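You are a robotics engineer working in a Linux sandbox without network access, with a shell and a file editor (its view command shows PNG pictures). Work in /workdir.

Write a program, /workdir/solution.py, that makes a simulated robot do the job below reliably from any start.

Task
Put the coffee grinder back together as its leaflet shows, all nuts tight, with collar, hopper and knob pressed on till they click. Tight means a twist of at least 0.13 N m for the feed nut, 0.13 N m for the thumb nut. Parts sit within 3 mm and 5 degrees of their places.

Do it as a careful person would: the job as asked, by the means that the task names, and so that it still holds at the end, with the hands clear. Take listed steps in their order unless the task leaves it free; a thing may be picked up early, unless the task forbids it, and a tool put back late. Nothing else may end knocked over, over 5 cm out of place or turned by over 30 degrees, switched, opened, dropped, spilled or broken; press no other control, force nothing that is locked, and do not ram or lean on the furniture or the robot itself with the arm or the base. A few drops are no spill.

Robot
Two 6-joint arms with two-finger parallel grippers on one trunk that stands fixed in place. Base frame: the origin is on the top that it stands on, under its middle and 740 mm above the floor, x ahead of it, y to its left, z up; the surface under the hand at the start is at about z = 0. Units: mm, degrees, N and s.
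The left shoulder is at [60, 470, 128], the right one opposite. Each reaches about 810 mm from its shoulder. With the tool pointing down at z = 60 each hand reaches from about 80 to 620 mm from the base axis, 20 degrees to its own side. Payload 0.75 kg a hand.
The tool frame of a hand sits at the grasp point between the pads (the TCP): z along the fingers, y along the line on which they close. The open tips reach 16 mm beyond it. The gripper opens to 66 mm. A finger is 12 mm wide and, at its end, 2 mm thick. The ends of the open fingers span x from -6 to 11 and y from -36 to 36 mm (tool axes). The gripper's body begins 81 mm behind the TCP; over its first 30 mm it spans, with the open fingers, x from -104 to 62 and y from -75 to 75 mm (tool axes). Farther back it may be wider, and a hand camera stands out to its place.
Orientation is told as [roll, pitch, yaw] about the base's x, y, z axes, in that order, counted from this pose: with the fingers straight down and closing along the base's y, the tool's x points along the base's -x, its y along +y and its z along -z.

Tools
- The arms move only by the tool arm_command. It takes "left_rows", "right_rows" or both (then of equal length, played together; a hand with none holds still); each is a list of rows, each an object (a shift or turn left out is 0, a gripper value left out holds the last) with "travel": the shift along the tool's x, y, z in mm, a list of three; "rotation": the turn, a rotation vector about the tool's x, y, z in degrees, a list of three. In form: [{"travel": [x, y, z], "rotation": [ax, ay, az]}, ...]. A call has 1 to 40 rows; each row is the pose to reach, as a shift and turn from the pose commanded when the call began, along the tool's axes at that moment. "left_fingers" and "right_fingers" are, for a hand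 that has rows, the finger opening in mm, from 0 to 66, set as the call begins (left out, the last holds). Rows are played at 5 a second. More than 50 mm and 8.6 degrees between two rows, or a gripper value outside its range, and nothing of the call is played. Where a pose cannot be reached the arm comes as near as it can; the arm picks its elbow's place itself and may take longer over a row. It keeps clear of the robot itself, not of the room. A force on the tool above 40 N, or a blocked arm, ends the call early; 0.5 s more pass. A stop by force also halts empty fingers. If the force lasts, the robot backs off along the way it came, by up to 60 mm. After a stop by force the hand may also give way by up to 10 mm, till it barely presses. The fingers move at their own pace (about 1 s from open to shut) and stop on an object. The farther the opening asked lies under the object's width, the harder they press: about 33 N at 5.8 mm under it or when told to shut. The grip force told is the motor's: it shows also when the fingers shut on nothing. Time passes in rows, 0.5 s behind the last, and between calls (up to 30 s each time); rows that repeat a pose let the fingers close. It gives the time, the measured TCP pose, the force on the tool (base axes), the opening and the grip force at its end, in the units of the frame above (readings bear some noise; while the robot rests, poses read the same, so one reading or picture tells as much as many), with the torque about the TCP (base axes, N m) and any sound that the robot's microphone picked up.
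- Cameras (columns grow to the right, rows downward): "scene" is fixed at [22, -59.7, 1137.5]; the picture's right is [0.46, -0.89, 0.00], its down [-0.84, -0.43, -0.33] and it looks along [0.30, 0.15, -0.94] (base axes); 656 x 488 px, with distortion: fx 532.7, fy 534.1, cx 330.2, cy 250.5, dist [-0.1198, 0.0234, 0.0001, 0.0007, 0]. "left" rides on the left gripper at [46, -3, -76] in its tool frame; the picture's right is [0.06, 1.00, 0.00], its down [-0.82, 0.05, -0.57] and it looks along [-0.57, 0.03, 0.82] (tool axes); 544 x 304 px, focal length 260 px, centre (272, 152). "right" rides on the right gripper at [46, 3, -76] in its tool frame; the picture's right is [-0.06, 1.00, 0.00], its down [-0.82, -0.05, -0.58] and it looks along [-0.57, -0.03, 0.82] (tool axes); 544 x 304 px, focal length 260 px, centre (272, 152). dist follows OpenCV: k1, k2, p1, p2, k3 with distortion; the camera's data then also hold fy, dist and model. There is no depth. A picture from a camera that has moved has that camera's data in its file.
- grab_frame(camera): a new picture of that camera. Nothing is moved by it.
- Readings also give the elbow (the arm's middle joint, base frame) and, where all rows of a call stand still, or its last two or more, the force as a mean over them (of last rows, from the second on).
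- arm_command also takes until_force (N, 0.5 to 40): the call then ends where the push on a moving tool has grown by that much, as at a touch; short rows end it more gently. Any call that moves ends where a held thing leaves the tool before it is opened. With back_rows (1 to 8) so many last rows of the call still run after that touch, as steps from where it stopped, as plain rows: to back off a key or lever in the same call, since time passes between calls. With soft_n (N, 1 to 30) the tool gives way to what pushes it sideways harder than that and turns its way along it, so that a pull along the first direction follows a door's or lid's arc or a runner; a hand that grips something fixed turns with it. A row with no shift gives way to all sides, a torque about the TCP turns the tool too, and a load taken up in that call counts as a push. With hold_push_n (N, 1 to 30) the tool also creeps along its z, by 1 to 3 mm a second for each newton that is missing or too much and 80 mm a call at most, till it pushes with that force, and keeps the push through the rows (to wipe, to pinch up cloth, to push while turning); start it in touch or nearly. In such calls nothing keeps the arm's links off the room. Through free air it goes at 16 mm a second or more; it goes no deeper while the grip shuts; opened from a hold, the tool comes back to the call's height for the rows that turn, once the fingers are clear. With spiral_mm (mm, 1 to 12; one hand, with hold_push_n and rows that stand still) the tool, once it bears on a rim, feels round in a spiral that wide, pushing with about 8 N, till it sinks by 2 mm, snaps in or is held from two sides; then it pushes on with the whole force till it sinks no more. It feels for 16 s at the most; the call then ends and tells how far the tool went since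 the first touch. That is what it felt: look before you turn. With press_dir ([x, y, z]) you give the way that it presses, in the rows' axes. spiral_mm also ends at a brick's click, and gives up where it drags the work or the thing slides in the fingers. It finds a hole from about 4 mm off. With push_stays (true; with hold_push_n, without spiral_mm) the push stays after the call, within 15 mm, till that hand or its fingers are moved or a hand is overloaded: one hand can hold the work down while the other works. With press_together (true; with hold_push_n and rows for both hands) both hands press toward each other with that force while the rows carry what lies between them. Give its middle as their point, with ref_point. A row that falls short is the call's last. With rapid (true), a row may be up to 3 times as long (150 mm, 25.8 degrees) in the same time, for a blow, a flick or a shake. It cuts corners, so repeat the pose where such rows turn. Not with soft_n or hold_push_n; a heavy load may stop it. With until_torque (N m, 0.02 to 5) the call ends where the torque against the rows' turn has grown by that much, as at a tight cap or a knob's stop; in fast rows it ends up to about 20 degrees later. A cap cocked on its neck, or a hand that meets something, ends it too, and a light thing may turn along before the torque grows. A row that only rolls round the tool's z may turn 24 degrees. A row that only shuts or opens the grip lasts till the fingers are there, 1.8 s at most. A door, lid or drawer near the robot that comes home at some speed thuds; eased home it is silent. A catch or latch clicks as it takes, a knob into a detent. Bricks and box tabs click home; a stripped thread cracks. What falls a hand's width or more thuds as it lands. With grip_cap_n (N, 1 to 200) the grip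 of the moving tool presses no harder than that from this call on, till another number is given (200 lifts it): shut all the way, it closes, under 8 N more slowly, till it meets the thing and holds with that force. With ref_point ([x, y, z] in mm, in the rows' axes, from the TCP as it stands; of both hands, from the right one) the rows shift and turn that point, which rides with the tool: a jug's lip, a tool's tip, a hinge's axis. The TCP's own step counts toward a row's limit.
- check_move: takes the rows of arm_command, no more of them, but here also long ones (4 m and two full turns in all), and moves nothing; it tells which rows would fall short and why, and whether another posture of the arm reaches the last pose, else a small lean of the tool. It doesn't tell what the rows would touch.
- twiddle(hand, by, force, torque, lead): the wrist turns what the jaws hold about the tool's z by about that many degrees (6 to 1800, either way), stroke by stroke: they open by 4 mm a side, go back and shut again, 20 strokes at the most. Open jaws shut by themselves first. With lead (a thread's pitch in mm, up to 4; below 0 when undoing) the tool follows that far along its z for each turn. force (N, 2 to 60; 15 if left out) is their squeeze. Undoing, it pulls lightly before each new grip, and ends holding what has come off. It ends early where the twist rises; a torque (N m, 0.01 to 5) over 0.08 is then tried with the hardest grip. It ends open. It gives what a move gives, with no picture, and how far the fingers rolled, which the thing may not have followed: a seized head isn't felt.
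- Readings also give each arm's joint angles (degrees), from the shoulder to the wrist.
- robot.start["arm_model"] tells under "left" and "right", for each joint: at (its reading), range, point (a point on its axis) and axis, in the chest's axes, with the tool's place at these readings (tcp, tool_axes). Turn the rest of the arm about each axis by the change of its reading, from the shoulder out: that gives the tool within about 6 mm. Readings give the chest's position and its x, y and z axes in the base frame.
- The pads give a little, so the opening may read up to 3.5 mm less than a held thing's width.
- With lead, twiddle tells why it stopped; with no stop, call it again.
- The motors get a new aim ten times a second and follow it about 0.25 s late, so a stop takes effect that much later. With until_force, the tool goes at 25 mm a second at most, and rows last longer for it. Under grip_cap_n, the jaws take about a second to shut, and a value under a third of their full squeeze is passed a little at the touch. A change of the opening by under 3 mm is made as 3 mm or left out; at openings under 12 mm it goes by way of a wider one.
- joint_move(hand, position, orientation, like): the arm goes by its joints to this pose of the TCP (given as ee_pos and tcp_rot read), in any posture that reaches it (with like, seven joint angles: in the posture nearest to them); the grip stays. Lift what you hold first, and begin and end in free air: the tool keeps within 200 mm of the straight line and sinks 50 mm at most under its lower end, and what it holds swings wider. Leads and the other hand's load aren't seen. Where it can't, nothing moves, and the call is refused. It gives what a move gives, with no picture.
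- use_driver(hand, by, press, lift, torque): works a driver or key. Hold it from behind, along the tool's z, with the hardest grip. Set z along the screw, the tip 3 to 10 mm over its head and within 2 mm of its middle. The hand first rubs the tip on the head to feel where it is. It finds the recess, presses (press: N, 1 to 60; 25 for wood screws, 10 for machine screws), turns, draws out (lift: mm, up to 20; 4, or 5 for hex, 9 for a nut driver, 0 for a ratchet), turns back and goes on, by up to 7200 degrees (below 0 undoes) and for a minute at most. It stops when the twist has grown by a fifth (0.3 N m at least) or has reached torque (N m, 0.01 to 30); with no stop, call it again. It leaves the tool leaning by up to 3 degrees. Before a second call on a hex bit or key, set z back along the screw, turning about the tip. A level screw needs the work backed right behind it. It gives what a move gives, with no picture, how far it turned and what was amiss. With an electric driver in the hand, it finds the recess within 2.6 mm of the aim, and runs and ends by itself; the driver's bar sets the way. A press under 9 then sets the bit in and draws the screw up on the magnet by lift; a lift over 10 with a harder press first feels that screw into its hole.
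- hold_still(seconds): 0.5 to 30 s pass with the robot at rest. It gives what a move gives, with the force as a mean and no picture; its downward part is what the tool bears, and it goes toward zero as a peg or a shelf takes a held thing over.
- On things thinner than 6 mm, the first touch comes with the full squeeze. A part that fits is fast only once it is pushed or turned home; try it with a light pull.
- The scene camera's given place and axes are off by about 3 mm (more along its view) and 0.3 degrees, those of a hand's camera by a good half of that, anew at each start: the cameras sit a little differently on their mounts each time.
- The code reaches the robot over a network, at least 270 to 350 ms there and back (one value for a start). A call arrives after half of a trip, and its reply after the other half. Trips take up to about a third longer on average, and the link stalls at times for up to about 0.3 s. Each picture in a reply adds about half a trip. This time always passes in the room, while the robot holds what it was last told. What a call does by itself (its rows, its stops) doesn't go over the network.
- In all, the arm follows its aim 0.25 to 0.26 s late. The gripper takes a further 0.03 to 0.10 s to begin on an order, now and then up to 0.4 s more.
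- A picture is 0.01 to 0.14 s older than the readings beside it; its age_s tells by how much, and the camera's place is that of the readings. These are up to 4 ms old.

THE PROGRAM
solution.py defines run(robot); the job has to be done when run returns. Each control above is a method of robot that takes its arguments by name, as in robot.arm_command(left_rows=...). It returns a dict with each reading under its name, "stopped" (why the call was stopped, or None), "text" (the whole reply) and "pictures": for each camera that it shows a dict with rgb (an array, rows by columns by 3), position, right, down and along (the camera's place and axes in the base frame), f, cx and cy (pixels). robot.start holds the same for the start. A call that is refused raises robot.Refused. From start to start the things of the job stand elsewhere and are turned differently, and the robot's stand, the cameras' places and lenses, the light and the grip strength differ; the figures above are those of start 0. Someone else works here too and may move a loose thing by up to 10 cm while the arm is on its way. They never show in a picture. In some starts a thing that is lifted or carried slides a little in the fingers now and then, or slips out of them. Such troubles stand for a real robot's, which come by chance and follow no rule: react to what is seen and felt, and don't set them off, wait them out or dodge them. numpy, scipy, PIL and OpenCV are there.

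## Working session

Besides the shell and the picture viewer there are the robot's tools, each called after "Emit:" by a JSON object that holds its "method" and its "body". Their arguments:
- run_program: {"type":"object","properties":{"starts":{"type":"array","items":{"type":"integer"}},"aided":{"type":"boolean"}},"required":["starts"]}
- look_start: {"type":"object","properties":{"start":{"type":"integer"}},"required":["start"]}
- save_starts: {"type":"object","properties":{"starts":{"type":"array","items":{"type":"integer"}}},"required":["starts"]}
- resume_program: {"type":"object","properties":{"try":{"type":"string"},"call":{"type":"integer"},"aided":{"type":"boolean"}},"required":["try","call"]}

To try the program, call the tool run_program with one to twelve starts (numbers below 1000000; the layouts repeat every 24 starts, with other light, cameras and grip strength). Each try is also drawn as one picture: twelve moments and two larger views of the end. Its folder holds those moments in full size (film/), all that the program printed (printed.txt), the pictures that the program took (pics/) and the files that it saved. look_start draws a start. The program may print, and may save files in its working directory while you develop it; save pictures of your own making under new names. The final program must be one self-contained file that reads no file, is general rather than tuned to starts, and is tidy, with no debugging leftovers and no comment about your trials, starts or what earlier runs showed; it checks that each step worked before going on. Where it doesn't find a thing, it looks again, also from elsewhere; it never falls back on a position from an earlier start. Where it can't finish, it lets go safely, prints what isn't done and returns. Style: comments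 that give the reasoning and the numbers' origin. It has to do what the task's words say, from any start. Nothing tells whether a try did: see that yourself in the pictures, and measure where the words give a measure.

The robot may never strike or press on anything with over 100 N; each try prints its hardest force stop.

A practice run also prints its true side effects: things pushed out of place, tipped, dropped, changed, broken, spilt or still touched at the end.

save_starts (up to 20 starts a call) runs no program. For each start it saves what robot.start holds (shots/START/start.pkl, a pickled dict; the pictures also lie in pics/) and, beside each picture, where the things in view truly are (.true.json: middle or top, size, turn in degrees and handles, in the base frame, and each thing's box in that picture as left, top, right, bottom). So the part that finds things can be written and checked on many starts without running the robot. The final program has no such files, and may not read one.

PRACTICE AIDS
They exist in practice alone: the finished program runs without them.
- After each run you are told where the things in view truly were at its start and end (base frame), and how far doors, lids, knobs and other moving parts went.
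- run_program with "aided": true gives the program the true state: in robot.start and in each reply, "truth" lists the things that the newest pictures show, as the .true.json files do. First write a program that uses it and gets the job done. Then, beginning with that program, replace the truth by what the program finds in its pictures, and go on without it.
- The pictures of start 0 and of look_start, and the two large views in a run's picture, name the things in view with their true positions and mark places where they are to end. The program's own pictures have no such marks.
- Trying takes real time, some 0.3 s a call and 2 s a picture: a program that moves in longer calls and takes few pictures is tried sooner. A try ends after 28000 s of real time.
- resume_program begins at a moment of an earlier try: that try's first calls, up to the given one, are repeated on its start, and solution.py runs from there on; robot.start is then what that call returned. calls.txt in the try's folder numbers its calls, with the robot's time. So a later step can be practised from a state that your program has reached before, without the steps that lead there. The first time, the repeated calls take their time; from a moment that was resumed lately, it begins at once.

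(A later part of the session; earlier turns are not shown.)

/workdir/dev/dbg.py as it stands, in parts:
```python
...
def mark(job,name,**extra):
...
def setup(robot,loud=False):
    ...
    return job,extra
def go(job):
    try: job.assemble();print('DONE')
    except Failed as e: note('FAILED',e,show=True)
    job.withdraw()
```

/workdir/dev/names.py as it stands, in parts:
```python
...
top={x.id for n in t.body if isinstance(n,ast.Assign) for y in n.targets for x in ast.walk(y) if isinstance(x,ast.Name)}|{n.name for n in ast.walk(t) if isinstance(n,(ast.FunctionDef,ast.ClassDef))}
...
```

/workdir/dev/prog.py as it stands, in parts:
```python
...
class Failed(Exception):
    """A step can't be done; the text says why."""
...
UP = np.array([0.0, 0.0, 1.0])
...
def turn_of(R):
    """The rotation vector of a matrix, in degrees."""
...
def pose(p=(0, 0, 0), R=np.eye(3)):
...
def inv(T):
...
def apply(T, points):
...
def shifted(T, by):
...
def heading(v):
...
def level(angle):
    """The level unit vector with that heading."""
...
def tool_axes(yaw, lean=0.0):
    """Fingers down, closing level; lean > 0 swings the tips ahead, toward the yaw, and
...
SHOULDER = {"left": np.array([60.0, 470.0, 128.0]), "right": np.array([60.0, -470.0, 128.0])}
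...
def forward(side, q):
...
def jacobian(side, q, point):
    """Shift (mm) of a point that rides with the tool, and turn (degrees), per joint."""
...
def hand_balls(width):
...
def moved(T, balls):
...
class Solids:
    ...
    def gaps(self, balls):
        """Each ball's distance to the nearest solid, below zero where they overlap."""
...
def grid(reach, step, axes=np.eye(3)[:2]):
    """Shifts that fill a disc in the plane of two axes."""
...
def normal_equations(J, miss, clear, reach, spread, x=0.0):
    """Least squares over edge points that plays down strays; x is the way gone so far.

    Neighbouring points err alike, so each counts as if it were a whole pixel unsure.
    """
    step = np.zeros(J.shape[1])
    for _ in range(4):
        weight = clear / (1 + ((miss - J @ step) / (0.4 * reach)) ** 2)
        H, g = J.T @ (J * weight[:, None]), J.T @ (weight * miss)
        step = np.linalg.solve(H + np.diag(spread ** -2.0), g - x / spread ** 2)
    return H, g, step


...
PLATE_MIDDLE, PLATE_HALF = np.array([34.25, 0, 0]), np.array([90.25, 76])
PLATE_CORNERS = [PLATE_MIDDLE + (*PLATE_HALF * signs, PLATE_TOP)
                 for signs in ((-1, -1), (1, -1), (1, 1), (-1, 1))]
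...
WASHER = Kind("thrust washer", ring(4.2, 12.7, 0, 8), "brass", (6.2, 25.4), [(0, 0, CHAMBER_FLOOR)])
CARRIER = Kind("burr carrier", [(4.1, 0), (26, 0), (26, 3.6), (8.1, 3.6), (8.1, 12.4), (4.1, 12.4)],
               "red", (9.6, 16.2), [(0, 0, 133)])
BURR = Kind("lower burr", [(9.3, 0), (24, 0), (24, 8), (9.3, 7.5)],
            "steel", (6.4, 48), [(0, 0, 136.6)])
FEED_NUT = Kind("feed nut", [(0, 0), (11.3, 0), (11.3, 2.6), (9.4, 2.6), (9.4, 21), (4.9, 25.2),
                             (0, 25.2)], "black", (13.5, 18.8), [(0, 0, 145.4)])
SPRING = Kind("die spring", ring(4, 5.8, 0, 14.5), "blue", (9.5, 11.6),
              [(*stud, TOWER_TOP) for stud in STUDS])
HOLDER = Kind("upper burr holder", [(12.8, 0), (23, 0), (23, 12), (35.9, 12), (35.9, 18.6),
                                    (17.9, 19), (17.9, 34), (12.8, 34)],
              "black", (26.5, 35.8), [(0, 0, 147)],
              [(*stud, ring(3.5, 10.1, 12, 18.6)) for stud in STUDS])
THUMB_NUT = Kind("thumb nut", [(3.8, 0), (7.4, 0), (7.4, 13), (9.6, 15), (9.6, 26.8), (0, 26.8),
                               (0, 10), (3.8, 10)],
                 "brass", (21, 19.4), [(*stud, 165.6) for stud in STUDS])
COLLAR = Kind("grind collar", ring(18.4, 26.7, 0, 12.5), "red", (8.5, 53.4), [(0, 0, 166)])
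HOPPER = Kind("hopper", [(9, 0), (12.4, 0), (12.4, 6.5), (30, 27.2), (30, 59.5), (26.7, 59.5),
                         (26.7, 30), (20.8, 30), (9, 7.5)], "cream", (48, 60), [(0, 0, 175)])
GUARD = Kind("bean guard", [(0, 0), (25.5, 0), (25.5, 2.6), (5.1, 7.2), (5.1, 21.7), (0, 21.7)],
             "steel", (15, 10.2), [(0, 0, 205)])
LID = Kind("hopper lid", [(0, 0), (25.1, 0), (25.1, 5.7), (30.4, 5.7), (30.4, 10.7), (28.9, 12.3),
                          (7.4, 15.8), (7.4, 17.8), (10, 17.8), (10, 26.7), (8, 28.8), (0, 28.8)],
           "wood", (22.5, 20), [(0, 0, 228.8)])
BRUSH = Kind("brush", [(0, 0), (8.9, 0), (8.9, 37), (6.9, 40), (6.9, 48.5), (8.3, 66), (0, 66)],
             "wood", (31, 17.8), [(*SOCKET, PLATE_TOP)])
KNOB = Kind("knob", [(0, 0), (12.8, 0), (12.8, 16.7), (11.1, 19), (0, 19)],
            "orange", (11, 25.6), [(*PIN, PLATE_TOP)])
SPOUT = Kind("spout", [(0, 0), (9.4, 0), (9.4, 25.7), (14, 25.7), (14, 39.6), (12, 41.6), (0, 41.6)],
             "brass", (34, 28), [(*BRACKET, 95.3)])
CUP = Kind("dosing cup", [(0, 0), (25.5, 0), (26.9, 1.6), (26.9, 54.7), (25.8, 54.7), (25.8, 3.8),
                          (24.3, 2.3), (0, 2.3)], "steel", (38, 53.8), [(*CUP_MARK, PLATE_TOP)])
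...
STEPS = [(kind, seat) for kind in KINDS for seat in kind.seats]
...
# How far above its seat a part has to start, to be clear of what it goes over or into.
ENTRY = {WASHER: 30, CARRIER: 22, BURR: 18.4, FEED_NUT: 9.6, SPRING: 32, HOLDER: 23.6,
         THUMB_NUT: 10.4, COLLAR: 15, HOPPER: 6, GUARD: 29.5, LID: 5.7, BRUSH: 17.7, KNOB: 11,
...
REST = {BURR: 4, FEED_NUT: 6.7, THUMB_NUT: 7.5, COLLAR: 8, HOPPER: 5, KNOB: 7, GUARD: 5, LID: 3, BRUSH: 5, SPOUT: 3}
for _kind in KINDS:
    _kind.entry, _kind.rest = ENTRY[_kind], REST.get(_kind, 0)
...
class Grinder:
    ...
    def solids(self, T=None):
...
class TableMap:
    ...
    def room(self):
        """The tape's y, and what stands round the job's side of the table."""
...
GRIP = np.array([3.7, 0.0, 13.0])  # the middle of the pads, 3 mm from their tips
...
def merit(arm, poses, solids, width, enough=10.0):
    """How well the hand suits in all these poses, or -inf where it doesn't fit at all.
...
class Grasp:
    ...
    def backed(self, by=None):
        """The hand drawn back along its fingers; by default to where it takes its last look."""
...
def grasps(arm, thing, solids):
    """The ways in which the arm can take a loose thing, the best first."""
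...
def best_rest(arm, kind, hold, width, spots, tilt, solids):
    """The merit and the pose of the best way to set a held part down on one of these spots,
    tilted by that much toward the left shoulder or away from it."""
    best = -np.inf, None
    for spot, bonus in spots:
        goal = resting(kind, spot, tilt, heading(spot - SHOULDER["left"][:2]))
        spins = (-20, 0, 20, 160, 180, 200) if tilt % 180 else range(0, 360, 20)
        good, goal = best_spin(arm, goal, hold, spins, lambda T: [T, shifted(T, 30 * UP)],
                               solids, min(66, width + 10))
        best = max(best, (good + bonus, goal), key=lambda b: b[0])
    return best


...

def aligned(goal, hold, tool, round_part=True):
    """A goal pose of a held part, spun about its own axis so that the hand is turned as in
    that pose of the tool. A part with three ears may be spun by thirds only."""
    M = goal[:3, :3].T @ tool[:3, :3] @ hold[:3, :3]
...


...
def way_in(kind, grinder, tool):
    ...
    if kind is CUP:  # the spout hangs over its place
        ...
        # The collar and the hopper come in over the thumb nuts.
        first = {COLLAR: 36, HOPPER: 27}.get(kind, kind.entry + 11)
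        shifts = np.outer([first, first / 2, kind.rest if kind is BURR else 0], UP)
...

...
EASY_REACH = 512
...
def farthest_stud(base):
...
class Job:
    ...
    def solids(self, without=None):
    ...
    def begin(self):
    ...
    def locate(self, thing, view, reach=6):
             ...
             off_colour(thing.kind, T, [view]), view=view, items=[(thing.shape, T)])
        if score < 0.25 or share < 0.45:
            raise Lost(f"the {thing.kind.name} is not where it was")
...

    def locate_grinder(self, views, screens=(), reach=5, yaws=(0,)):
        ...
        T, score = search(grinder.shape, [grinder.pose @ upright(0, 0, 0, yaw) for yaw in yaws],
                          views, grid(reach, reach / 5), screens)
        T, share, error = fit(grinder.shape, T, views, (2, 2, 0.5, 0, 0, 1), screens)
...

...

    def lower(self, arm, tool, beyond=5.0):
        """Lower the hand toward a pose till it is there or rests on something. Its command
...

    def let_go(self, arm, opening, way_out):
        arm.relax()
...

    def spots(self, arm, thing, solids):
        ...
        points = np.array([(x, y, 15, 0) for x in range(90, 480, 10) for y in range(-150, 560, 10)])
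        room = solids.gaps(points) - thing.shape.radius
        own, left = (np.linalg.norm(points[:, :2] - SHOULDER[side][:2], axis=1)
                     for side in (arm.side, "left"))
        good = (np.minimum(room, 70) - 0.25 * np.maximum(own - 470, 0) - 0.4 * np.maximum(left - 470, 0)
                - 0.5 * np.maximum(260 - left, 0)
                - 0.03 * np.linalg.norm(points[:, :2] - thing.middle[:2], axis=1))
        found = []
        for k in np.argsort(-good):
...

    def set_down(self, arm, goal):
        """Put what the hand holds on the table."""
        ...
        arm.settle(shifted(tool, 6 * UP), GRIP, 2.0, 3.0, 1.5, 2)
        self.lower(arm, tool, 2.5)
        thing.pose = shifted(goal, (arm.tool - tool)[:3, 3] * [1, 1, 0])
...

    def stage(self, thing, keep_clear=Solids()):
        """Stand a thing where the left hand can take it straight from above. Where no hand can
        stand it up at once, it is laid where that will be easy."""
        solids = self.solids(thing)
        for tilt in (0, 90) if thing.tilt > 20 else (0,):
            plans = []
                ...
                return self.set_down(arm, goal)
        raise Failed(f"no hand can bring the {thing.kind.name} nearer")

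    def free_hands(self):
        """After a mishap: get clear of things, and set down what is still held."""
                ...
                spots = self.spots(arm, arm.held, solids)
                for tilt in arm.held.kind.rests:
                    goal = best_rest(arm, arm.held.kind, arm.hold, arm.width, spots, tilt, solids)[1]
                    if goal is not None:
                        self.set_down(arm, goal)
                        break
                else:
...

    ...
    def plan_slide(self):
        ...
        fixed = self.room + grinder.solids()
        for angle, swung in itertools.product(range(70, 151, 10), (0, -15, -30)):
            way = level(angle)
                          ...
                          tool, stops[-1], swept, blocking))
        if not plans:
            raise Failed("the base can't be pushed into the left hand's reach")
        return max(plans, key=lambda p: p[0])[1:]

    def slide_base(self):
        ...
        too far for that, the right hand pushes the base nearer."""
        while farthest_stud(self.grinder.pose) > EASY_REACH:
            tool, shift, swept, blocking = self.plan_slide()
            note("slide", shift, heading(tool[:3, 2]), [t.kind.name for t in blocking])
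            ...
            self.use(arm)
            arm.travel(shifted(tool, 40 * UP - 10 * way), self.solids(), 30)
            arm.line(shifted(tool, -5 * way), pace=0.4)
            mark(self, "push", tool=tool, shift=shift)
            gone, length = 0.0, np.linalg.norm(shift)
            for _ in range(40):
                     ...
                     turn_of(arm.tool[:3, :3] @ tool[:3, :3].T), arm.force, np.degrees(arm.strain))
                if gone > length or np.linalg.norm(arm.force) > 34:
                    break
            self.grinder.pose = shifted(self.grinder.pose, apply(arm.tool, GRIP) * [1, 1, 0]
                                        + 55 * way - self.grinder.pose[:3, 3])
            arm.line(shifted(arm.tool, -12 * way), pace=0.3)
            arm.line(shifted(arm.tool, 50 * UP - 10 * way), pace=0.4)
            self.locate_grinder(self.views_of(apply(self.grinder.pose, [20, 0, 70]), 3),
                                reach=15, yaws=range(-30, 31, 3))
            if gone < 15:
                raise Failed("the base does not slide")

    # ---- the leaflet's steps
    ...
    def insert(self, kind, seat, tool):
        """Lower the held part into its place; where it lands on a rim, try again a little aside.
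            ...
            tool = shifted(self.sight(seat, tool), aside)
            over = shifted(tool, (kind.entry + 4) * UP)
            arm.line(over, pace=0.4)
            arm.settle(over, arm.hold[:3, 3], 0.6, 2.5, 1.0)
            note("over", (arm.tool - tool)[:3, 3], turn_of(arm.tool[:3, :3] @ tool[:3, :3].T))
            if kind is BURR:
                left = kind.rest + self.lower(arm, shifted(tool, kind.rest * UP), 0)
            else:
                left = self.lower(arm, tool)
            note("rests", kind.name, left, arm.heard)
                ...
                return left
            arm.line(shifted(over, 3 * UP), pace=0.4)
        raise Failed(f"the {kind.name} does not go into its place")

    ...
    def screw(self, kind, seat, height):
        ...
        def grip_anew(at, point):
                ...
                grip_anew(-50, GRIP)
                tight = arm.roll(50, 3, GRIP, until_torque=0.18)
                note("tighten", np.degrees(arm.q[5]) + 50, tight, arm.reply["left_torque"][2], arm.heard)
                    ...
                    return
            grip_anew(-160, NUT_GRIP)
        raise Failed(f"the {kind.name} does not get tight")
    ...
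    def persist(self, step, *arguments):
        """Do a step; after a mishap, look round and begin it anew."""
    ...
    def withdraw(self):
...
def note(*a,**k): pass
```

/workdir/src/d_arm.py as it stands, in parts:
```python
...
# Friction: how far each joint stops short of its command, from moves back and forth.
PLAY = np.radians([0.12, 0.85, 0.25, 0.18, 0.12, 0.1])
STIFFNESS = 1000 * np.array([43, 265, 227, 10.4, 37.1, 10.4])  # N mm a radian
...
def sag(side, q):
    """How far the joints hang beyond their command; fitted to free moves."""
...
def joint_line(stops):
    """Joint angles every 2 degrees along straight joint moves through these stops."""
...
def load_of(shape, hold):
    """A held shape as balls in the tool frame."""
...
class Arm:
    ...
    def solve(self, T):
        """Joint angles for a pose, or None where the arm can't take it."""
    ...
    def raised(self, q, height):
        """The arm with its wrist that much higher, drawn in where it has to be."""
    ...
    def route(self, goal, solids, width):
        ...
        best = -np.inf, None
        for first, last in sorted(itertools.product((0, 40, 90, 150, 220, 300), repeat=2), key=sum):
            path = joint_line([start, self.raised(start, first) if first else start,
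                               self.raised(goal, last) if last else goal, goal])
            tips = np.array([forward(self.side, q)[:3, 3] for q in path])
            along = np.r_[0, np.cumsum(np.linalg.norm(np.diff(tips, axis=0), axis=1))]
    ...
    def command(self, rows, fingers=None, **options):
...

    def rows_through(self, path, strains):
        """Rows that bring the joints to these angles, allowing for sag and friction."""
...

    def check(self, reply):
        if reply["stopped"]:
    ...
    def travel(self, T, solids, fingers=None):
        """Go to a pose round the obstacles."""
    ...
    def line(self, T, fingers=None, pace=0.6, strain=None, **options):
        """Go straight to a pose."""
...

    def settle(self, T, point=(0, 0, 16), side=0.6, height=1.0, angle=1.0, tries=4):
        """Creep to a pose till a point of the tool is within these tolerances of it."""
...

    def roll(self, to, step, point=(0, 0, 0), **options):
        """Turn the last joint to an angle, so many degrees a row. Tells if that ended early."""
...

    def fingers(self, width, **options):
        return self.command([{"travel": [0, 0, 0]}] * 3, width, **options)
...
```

```bash
cd /workdir; cat runs/029*/replies.txt | grep -vE '^(---|t:|left_|right_|chest)' | cut -c1-200 | sed 's/[0-9.]\+/N/g' | sort | uniq -c | sort -rn | head; awk '/rests thumb/{f=1} f' runs/029_start0/log.txt | grep -E 'stroke|grip|tighten|inspect' | cut -c1-120 | head -42; grep -h 'inspect' runs/029_*/log.txt | awk '{$1="";$2="";print}' | sed 's/\] [0-9.]* \[.*\] TRUE.*/]/' | sort | awk '{k=$1" "$2; n[k]++; if(n[k]<5) print}' | cut -c1-80 | paste - - 
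```

```text
   2593 left joints allow a turn about the tool's z of: [N, -N]
    410 right joints allow a turn about the tool's z of: [N, -N]
     22 stopped in row N (left hand): the torque grew by the amount asked; the commanded pose is now the measured one
338 stroke 163.32 5.01 False 0.01 
344 grip [0.0 0.6 -0.4] 17.80
345 stroke 318.84 4.03 False 0.03 
351 grip [-0.4 0.4 0.3] 18.00
352 stroke 319.06 3.06 False 0.05 
358 grip [0.9 0.5 0.6] 18.00
359 stroke 319.81 2.08 False 0.05 
363 grip [0.5 0.4 -0.3] 17.80
364 stroke 319.48 1.11 False 0.04 
368 grip [0.4 0.1 -1.4] 18.20
369 stroke 319.02 0.13 False 0.01 
374 grip [-0.1 -0.1 0.6] 17.60
375 stroke 318.92 -0.84 False 0.03 
382 grip [0.0 0.0 0.3] 18.00
383 stroke 94.27 -1.13 True -0.09 
391 grip [-0.4 1.2 2.1] 18.00
392 tighten 8.95 True -0.13 
397 inspect thumb nut 0.50 0.64 2.86 [-0.2 -0.0 0.1] 1.51 [0.4 0.4 1.1 0.9 0.8 1.0] TRUE [4.0 -1.0 0.1] tilt 0
452 stroke 157.75 5.85 False 0.06 
458 grip [0.6 0.5 -0.2] 18.20
459 stroke 318.65 4.88 False 0.02 
465 grip [0.1 0.7 0.2] 17.80
466 stroke 319.32 3.90 False 0.03 
471 grip [0.3 0.5 0.4] 17.80
472 stroke 319.31 2.93 False 0.01 
476 grip [0.1 0.2 -0.1] 18.20
477 stroke 319.34 1.95 False 0.03 
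481 grip [0.1 0.6 -0.8] 17.80
482 stroke 319.44 0.97 False -0.01 
486 grip [-0.0 0.6 -1.8] 17.80
487 stroke 319.29 -0.00 False 0.02 
495 grip [0.8 0.4 0.1] 18.00
496 stroke 103.15 -0.32 True -0.19 
502 grip [-0.4 -0.4 -0.7] 17.80
503 tighten 28.23 True -0.07 
508 inspect thumb nut 0.59 0.75 1.42 [0.1 -0.1 -2.3] 1.62 [0.5 0.5 1.1 1.1 1.2 1.0] TRUE [45.0 1.1 -18.0] tilt 0
  burr carrier 0.43 0.67 1.15 [0.2 -0.5 0.9]	  burr carrier 0.43 0.73 1.08 [-0.1 0.4 0.7]
  burr carrier 0.44 0.59 1.01 [1.8 -1.6 4.4]	  burr carrier 0.47 0.68 1.31 [-0.0 -0.6 0.6]
  die spring 0.40 0.59 0.83 [-0.1 -0.4 -0.5]	  die spring 0.41 0.70 1.45 [-0.1 0.6 -1.1]
  die spring 0.42 0.66 0.87 [-1.0 -0.1 2.5]	  die spring 0.44 0.57 0.84 [0.2 -0.2 0.0]
  feed nut 0.33 0.55 0.41 [-0.1 -0.2 0.6]	  feed nut 0.34 0.68 0.45 [-0.4 -0.2 0.3]
  feed nut 0.35 0.66 0.82 [0.5 -0.3 1.5]	  feed nut 0.38 0.62 0.37 [-0.4 -0.0 0.8]
  lower burr 0.69 0.78 0.75 [1.0 0.2 1.5]	  lower burr 0.69 0.86 0.45 [-0.3 -0.2 1.7]
  lower burr 0.72 0.83 0.51 [0.7 -0.1 1.5]	  lower burr 0.72 0.86 0.70 [0.3 0.0 1.2]
  thrust washer 0.49 0.76 2.22 [0.5 -0.7 2.8]	  thrust washer 0.49 0.79 2.49 [0.2 -0.6 2.3]
  thrust washer 0.51 0.74 1.74 [-0.0 -0.7 1.4]	  thrust washer 0.52 0.83 3.11 [-0.3 -0.6 1.9]
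  thumb nut 0.50 0.64 2.86 [-0.2 -0.0 0.1]	  thumb nut 0.51 0.51 2.51 [0.3 0.9 0.6]
  thumb nut 0.56 0.70 2.96 [0.7 -0.1 -2.2]	  thumb nut 0.59 0.75 1.42 [0.1 -0.1 -2.3]
  upper burr holder 0.57 0.65 0.48 [-0.7 -0.1 0.0]	  upper burr holder 0.57 0.65 1.24 [-0.8 -0.0 -0.5]
  upper burr holder 0.59 0.74 0.73 [-0.1 0.7 -0.1]	  upper burr holder 0.61 0.65 0.67 [0.3 0.2 -0.3]
```

```bash
cd /workdir; cat > dev/ed.py <<'E'
def edit(p,*pairs):
    p='/workdir/'+p;s=open(p).read()
    for a,b in zip(pairs[::2],pairs[1::2]):
        if isinstance(a,tuple):
            i=s.index(a[0]);j=s.index(a[1],i) if a[1] else len(s);s=s[:i]+b+s[j:]
        else:
            assert s.count(a)==1,(s.count(a),a);s=s.replace(a,b)
    open(p,'w').write(s)
E
cd dev; python - <<'E'
from ed import edit
edit('src/d_arm.py',
'PLAY = np.radians([0.12, 0.85, 0.25, 0.18, 0.12, 0.1])','PLAY = np.radians([0.16, 0.95, 0.33, 0.16, 0.24, 0.1])',
('        for first, last in sorted(itertools.product((0, 40','            tips = np'),
'''        heights = (0, 40, 90, 150, 220, 300)
        for swing, first, last in sorted(itertools.product((0, 20, -20, 40, -40), heights, heights),
                                         key=lambda way: 10 * abs(way[0]) + way[1] + way[2]):
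            # Up, perhaps aside by the waist, over, and down again.
            a, b = (self.raised(q, up) if up else q for q, up in ((start, first), (goal, last)))
            aside = np.radians([swing, 0, 0, 0, 0, 0])
            path = joint_line([start, a, a + aside, b + aside, b, goal])
''',
('    def rows_through(','    def check('),
'''    def rows_through(self, path, strains, lags=None):
        """Rows that bring the joints to these angles, allowing for sag and friction."""
        def commanded():
            return forward(self.side, q - sag(self.side, q) + self.lag * PLAY + self.strain)

        q = self.q
        start, rows = inv(commanded()), []
        for k, (wanted, self.strain) in enumerate(zip(path, strains)):
            moves = np.abs(wanted - q) > np.radians(0.04)
            self.lag = lags[k] if lags else np.where(moves, np.sign(wanted - q), self.lag)
            q = wanted
            step = start @ commanded()
            rows.append({"travel": step[:3, 3].tolist(),
                         "rotation": turn_of(step[:3, :3]).tolist()})
        return rows

''',
('    def settle(','    def roll('),
'''    def downward(self):
        """The joints' turns for a millimetre straight down, and their lag on that way.

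        A joint that hardly takes part is left in the middle of its play: there friction holds
        it against the command's jitter, which is most of a millimetre.
        """
        J = jacobian(self.side, self.q + self.offset, self.tool[:3, 3])
        down = np.linalg.solve(J, [0, 0, -1, 0, 0, 0])
        return down, np.sign(down) * (np.abs(down) > np.radians(0.025))

    def settle(self, T, point, side, height, angle, tries=4):
        """Hop up and come down again, till a point of the tool is within these tolerances of
        where a pose puts it. Coming from above, no joint has to turn back on the way further down."""
        scale = 1 / np.array([side, side, height, angle, angle, 2 * angle])
        for _ in range(tries):
            now = self.tool
            at = apply(now, point)
            error = scale * np.r_[apply(T, point) - at, turn_of(T[:3, :3] @ now[:3, :3].T)]
            if max(np.hypot(*error[:2]), abs(error[2]), np.hypot(*error[3:5]), abs(error[5])) < 1:
                return
            down, lag = self.downward()
            J = scale[:, None] * jacobian(self.side, self.q + self.offset, at)
            # The shoulder has the most play, so it is stirred only where that can't be helped.
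            for K in (J * [1, abs(lag[1]), 1, 1, 1, 1], J):
                step = np.linalg.solve(K.T @ K + 400 * np.eye(6), K.T @ error)
                if np.linalg.norm(K @ step - error) < 0.7:
                    break
            first = np.where(lag, -lag, np.sign(step) * (np.abs(step) > np.radians(0.03)))
            path = self.q + step - np.outer([5, 5, 2.5, 0.8, 0], down)
            self.check(self.command(self.rows_through(path, 0 * path, [first] * 2 + [lag] * 3)))

    def sink(self, by):
        """Command the hand that far straight down from where it is; it may touch something."""
        down, lag = self.downward()
        path = self.q + np.outer([0.4, 0.75, 0.93, 1], by * down)
        self.check(self.command(self.rows_through(path, 0 * path, [lag] * 4)))
        self.strain = path[-1] - self.q

''')
edit('src/f_parts.py',('ENTRY = {','for _kind'),
'''ENTRY = {WASHER: 30, CARRIER: 22, BURR: 8.8, FEED_NUT: 9.6, SPRING: 32, HOLDER: 16,
         THUMB_NUT: 9.4, COLLAR: 15, HOPPER: 12, GUARD: 29.5, LID: 8, BRUSH: 17.7, KNOB: 11,
         SPOUT: 25.7, CUP: 7}
# The fingers don't fit between the burr and the chamber's wall: it falls the last 4 mm.
REST = {BURR: 4, FEED_NUT: 6.6, THUMB_NUT: 5.8, COLLAR: 9, HOPPER: 7, KNOB: 7, GUARD: 8, LID: 4, BRUSH: 7, SPOUT: 5, CUP: 2}
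''')
edit('src/h_plan.py',
'''    tilted by that much toward the left shoulder or away from it."""''','''    tilted by that much. Lying across the left arm's reach, it can be stood up best."""''',
'heading(spot - SHOULDER["left"][:2]))','heading(spot - SHOULDER["left"][:2]) + 90)',
'''        first = {COLLAR: 36, HOPPER: 27}.get(kind, kind.entry + 11)''','''        first = {BURR: 29, HOLDER: 34, COLLAR: 36, HOPPER: 27}.get(kind, kind.entry + 11)''',
'def aligned(','''def shadow(poses, width):
    """The room that the hand takes in these poses, as far as loose things reach up."""
    balls = np.vstack([moved(T, hand_balls(width)) for T in poses])
    return Solids([(x, y, r, z - r - 10, 200) for x, y, z, r in balls if z - r < 90])


def aligned(''')
edit('src/i_job.py',
'if score < 0.25 or share < 0.45:','if min(score, share) < 0.25:',
'grid(reach, reach / 5), screens)','grid(reach, min(reach / 5, 3)), screens)',
('    def lower(','    def let_go('),
'''    def lower(self, arm, tool, entry=0.0, beyond=5.0):
        """Lower the hand toward a pose till it is there or rests on something. Returns the
        height that is left.

        A millimetre of lead makes 0.8 N. The lead is short till the part is past the rim at
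        that entry height: a harder push there would swing it round in the fingers.
        """
        left, resting_for = (arm.tool - tool)[2, 3], 0
        while resting_for < 2 and left > 0.5 - beyond:
            arm.sink(min(6 if left > entry - 2 else 11, left + beyond))
            before, left = left, (arm.tool - tool)[2, 3]
            note("lower", (arm.tool - tool)[:3, 3], arm.force)
            resting_for = resting_for + 1 if before - left < 0.8 else 0
            if resting_for and left < 1.5:
                break
        return left

''',
('        room = solids.gaps(points) - thing','        own, left'),
'''        room = np.minimum(solids.gaps(points), solids.gaps(points + [0, 0, thing.shape.height, 0]))
        room -= thing.shape.radius
''',
'''                - 0.5 * np.maximum(260 - left, 0)
''','''                - 0.5 * np.maximum(260 - left, 0)
                - 0.3 * np.maximum(180 - np.linalg.norm(points[:, :2], axis=1), 0)  # the pole
''',
'self.lower(arm, tool, 2.5)','self.lower(arm, tool, beyond=2.5)',
('    def stage(','        solids = self.solids(thing)\n        for tilt'),
'''    def in_the_way(self, swept, but=None):
        return [thing for thing in self.loose if thing is not but
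                and swept.gaps(moved(thing.pose, load_of(thing.shape, np.eye(4)))).min() < 8]

    def stage(self, thing, keep_clear=Solids(), patience=2):
        """One move toward having a thing stand where the left hand can take it from above.

        Where no hand can stand it up at once, it is laid where that will be easy; where no
        hand gets at it, a neighbour is moved away.
        """
''',
'''        raise Failed(f"no hand can bring the {thing.kind.name} nearer")
''','''        options = []
        for arm in self.arms if patience else ():
            for grasp in grasps(arm, thing, self.room + self.grinder.solids()):
                swept = shadow([grasp.tool, grasp.backed(20), grasp.backed()], grasp.opening)
                blocking = self.in_the_way(swept, thing)
                if blocking:
                    options.append((grasp.merit - 6 * len(blocking), blocking[0], swept))
        if not options:
            raise Failed(f"no hand can bring the {thing.kind.name} nearer")
        _, neighbour, swept = max(options, key=lambda o: o[0])
        self.stage(neighbour, keep_clear + swept, patience - 1)
''',
'''                for tilt in arm.held.kind.rests:
                    goal = best_rest(arm, arm.held.kind, arm.hold, arm.width, spots, tilt, solids)[1]
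                    if goal is not None:
                        self.set_down(arm, goal)
''','''                # A part that has swung in the fingers may have to be let go a little too high.
                for tilt, drop in itertools.product(arm.held.kind.rests, (0, 4)):
                    hold = arm.hold @ pose((0, 0, -drop))
                    goal = best_rest(arm, arm.held.kind, hold, arm.width, spots, tilt, solids)[1]
                    if goal is not None:
                        self.set_down(arm, goal)
''',
('        for angle, swung in itertools','        if not plans'),
'''        for angle, swung in itertools.product(range(80, 151, 10), (0, -12)):
            way = level(angle)
            length = next((s for s in range(0, 200, 5) if farthest_stud(
                shifted(grinder.pose, s * way)) < EASY_REACH - 15), None)
            if length is None:
                continue
            # The open fingers cradle the tower 35 mm over the table, too low to tip the base;
            # the hand leans till its body clears the tower's top.
            R = tool_axes(angle + swung, 55)
            tool = pose(grinder.pose[:3, 3] - 51 * way + 35 * UP - R @ GRIP, R)
            stops = [s * way for s in np.linspace(0, length, 5)]
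            plates = [shifted(grinder.pose @ pose(PLATE_MIDDLE), by) for by in stops]
            corners = apply(shifted(grinder.pose, stops[-1]), PLATE_CORNERS)
            good = min(merit(arm, [shifted(tool, by - 15 * way) for by in (0, 40 * UP)], fixed, 50, 5),
                       merit(arm, [shifted(tool, stops[-1])], self.room, 50, 5))
            good -= 0.3 * max(45 - self.room.gaps(np.column_stack([corners, np.zeros(4)])).min(), 0)
            if good > -np.inf:
                swept = (shadow([shifted(tool, by) for by in [-20 * way] + stops], 50)
                         + Solids(boxes=[(T, (*PLATE_HALF + 8, 200)) for T in plates]))
                blocking = self.in_the_way(swept)
                plans.append((good - 5 * len(blocking) - 0.05 * length + 0.25 * swung,
                              tool, stops[-1], swept, blocking))
''',
'''        while farthest_stud(self.grinder.pose) > EASY_REACH:
''','''        for _ in range(14):
            if farthest_stud(self.grinder.pose) < EASY_REACH:
                return
''',
'''            arm.travel(shifted(tool, 40 * UP - 10 * way), self.solids(), 30)
            arm.line(shifted(tool, -5 * way), pace=0.4)
''','''            arm.travel(shifted(tool, 40 * UP - 15 * way), self.solids(), 50)
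            arm.line(shifted(tool, -12 * way), pace=0.4)
''',
'''            gone, length = 0.0, np.linalg.norm(shift)''','''            gone, length = -8.0, np.linalg.norm(shift)''',
'''                if gone > length or np.linalg.norm(arm.force) > 34:''','''                if gone > length - 6 or np.linalg.norm(arm.force) > 36:''',
'+ 55 * way - self','+ 50 * way - self',
'''            arm.line(shifted(arm.tool, -12 * way), pace=0.3)''','''            arm.line(shifted(arm.tool, -16 * way), pace=0.3)''',
'reach=15, yaws=range(-30, 31, 3))','reach=27, yaws=range(-21, 22, 3))',
'''            if gone < 15:
                raise Failed("the base does not slide")
''','''        raise Failed("the base can't be pushed into the left hand's reach")
''',
'for _ in range(4):\n            things =','for _ in range(7):\n            things =',
'''            over = shifted(tool, (kind.entry + 4) * UP)
            arm.line(over, pace=0.4)
            arm.settle(over, arm.hold[:3, 3], 0.6, 2.5, 1.0)
''','''            over = shifted(tool, (kind.entry + 4) * UP)
            arm.line(over, pace=0.4)
            arm.settle(over, arm.hold[:3, 3], 0.6, 2.0, 1.0, 6)
''',
'''shifted(tool, kind.rest * UP), 0)
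            else:
                left = self.lower(arm, tool)''','''shifted(tool, kind.rest * UP), 0, 1)
            else:
                left = self.lower(arm, tool, kind.entry)''',
'arm.line(shifted(over, 3 * UP), pace=0.4)','arm.line(shifted(over, 6 * UP), pace=0.4)',
('                tight = arm.roll(50, 3','            grip_anew(-160'),
'''                stopped = arm.roll(50, 3, GRIP, until_torque=0.18)
                note("tighten", np.degrees(arm.q[5]) + 50, stopped, arm.reply["left_torque"][2], arm.heard)
                if stopped and arm.twist(0.19, GRIP):
                    return
''')
edit('src/d_arm.py','    def fingers(','''    def twist(self, torque, point):
        """Wind the last joint's command on till the motor holds that torque. Tells if it does."""
        held = 0.0
        for _ in range(8):
            by = np.degrees(1000 * (torque + 0.04 - held) / STIFFNESS[5])
            self.check(self.command([{"rotation": [0, 0, by]}] * 4, ref_point=point.tolist()))
            held = -np.array(self.reply[f"{self.side}_torque"]) @ self.read[:3, 2]
            note("twist", by, held, np.degrees(self.q[5]))
            if held > torque:
                return True
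        return False

    def fingers(''')
edit('dev/dbg.py','def go(job):','''def some(robot,kinds):
    job=Job(robot);job.begin();mark(job,'begun')
    for kind,seat in STEPS:
        if kind in kinds:
            try: job.persist(job.put_in,kind,seat)
            except Failed as e: note('FAILED',e,show=True);job.free_hands()
    job.withdraw()
def go(job):''')
E
python build.py; python names.py prog.py; grep -A12 '^--- 392 ' ../runs/029_start0/replies.txt | grep -E 'torque|tcp_rot';cd ..; cat > solution.py <<'E'
import sys; sys.path.insert(0,'/workdir/dev')
from dbg import *
def run(robot):
    some(setup(robot),(SPRING,HOLDER,COLLAR,HOPPER,GUARD,LID,BRUSH,KNOB,SPOUT,CUP))
E
```

```text
undefined set() {'CELL'}
unused set()
--- 392 arm_command {'until_torque': 0.18, 'ref_point': [3.7, 0.0, 13.0], 'left_rows': 34}
left_tcp_rot: [-2.1, 0.0, -15.0]
left_torque: [-0.26, -0.25, -0.13]
right_tcp_rot: [0.3, -0.9, 0.0]
```

```bash
cd /workdir && ls && wc -l src/*.py && cat solution.py && cat dev/dbg.py
```

```text
dev
lst.py
mont.py
pics
runs
shots
solution.py
src
start0
  149 src/a_head.py
  208 src/b_camera.py
   60 src/c_room.py
  317 src/d_arm.py
  214 src/e_shape.py
  109 src/f_parts.py
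  289 src/g_find.py
  149 src/h_plan.py
  541 src/i_job.py
 2036 total
import sys; sys.path.insert(0,'/workdir/dev')
from dbg import *
def run(robot):
    some(setup(robot),(SPRING,HOLDER,COLLAR,HOPPER,GUARD,LID,BRUSH,KNOB,SPOUT,CUP))
"""Development helpers: notes, overlays, checkpoints."""
import sys,pickle,io,os,json,time;sys.path.insert(0,'/workdir/dev')
import prog
from prog import *
from rec import Rec
from PIL import Image
np.set_printoptions(precision=1,suppress=True,linewidth=200)
class G: robot=None;log=None
def fmt(a):
    if isinstance(a,(float,np.floating)): return f'{a:.2f}'
    if isinstance(a,np.ndarray): return '['+' '.join(f'{x:.1f}' for x in a.ravel())+']'
    return str(a)
def draw(view,items,screens=(),k=2):
    im=cv2.resize(view.rgb,None,fx=k,fy=k,interpolation=cv2.INTER_CUBIC)
    if im.mean()<100: im=(255*(im/255.)**0.7).astype(np.uint8)
    for i,((sh,T),col) in enumerate(zip(items,[(0,255,0),(255,0,255),(0,255,255)]*9)):
        _,uv,n=outline_in(view,sh,T,screens if i==0 else ())
        for p in (uv+.5)*k-.5: cv2.circle(im,tuple(np.round(p*8).astype(int)),6,col,-1,cv2.LINE_AA,3)
    return im[::-1,::-1]
def note(*a,view=None,items=(),screens=(),show=False):
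    line=f'{G.robot.n} '+' '.join(map(fmt,a))
    if items and a[0] in ('hold','inspect','locate') and G.robot.truth:
        sh,T=items[0];m=apply(T,[0,0,sh.height/2])
        o=min(G.robot.truth,key=lambda o:np.linalg.norm(o['centre']-m)+50*(a[1].split()[-1] not in o['name']))
        line+=f" TRUE {fmt(o['centre']-m)} tilt {o.get('tilt')}"
    if show or G.loud: print(line)
    G.log.write(line+'\n');G.log.flush()
    if view is not None: Image.fromarray(draw(view,items,screens)).save(f'n{G.robot.n:04d}_{a[0]}.jpg',quality=88)
class P(pickle.Pickler):
    def persistent_id(s,o):
        if isinstance(o,Kind): return KINDS.index(o)
        if isinstance(o,Rec): return 'robot'
class U(pickle.Unpickler):
    def persistent_load(s,i): return G.robot if i=='robot' else KINDS[i]
def dump(o,f):
    with open(f,'wb') as h: P(h).dump(o)
def undump(f): return U(open(f,'rb')).load()
def mark(job,name,**extra):
    dump((job,extra),f'ck{G.robot.n:04d}.pkl');note('MARK',name)
def setup(robot,loud=False):
    G.robot=Rec(robot);G.log=open('log.txt','w');G.loud=loud;prog.note=note;prog.mark=mark;return G.robot
def resume(run,n):
    job,extra=undump(f'/workdir/runs/{run}/ck{n:04d}.pkl')
    if G.robot: G.robot.n=n
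    for t in job.loose: t.shape=t.kind.shape
    for a in job.arms:
        if not hasattr(a,'held'): a.carry(None);a.heard=''
    g=Grinder(job.grinder.pose)
    for k,s in STEPS[:len(job.grinder.parts)]: g.add(Thing(k,s))
    job.grinder=g
    return job,extra
def some(robot,kinds):
    job=Job(robot);job.begin();mark(job,'begun')
    for kind,seat in STEPS:
        if kind in kinds:
            try: job.persist(job.put_in,kind,seat)
            except Failed as e: note('FAILED',e,show=True);job.free_hands()
    job.withdraw()
def go(job):
    try: job.assemble();print('DONE')
    except Failed as e: note('FAILED',e,show=True)
    job.withdraw()
```

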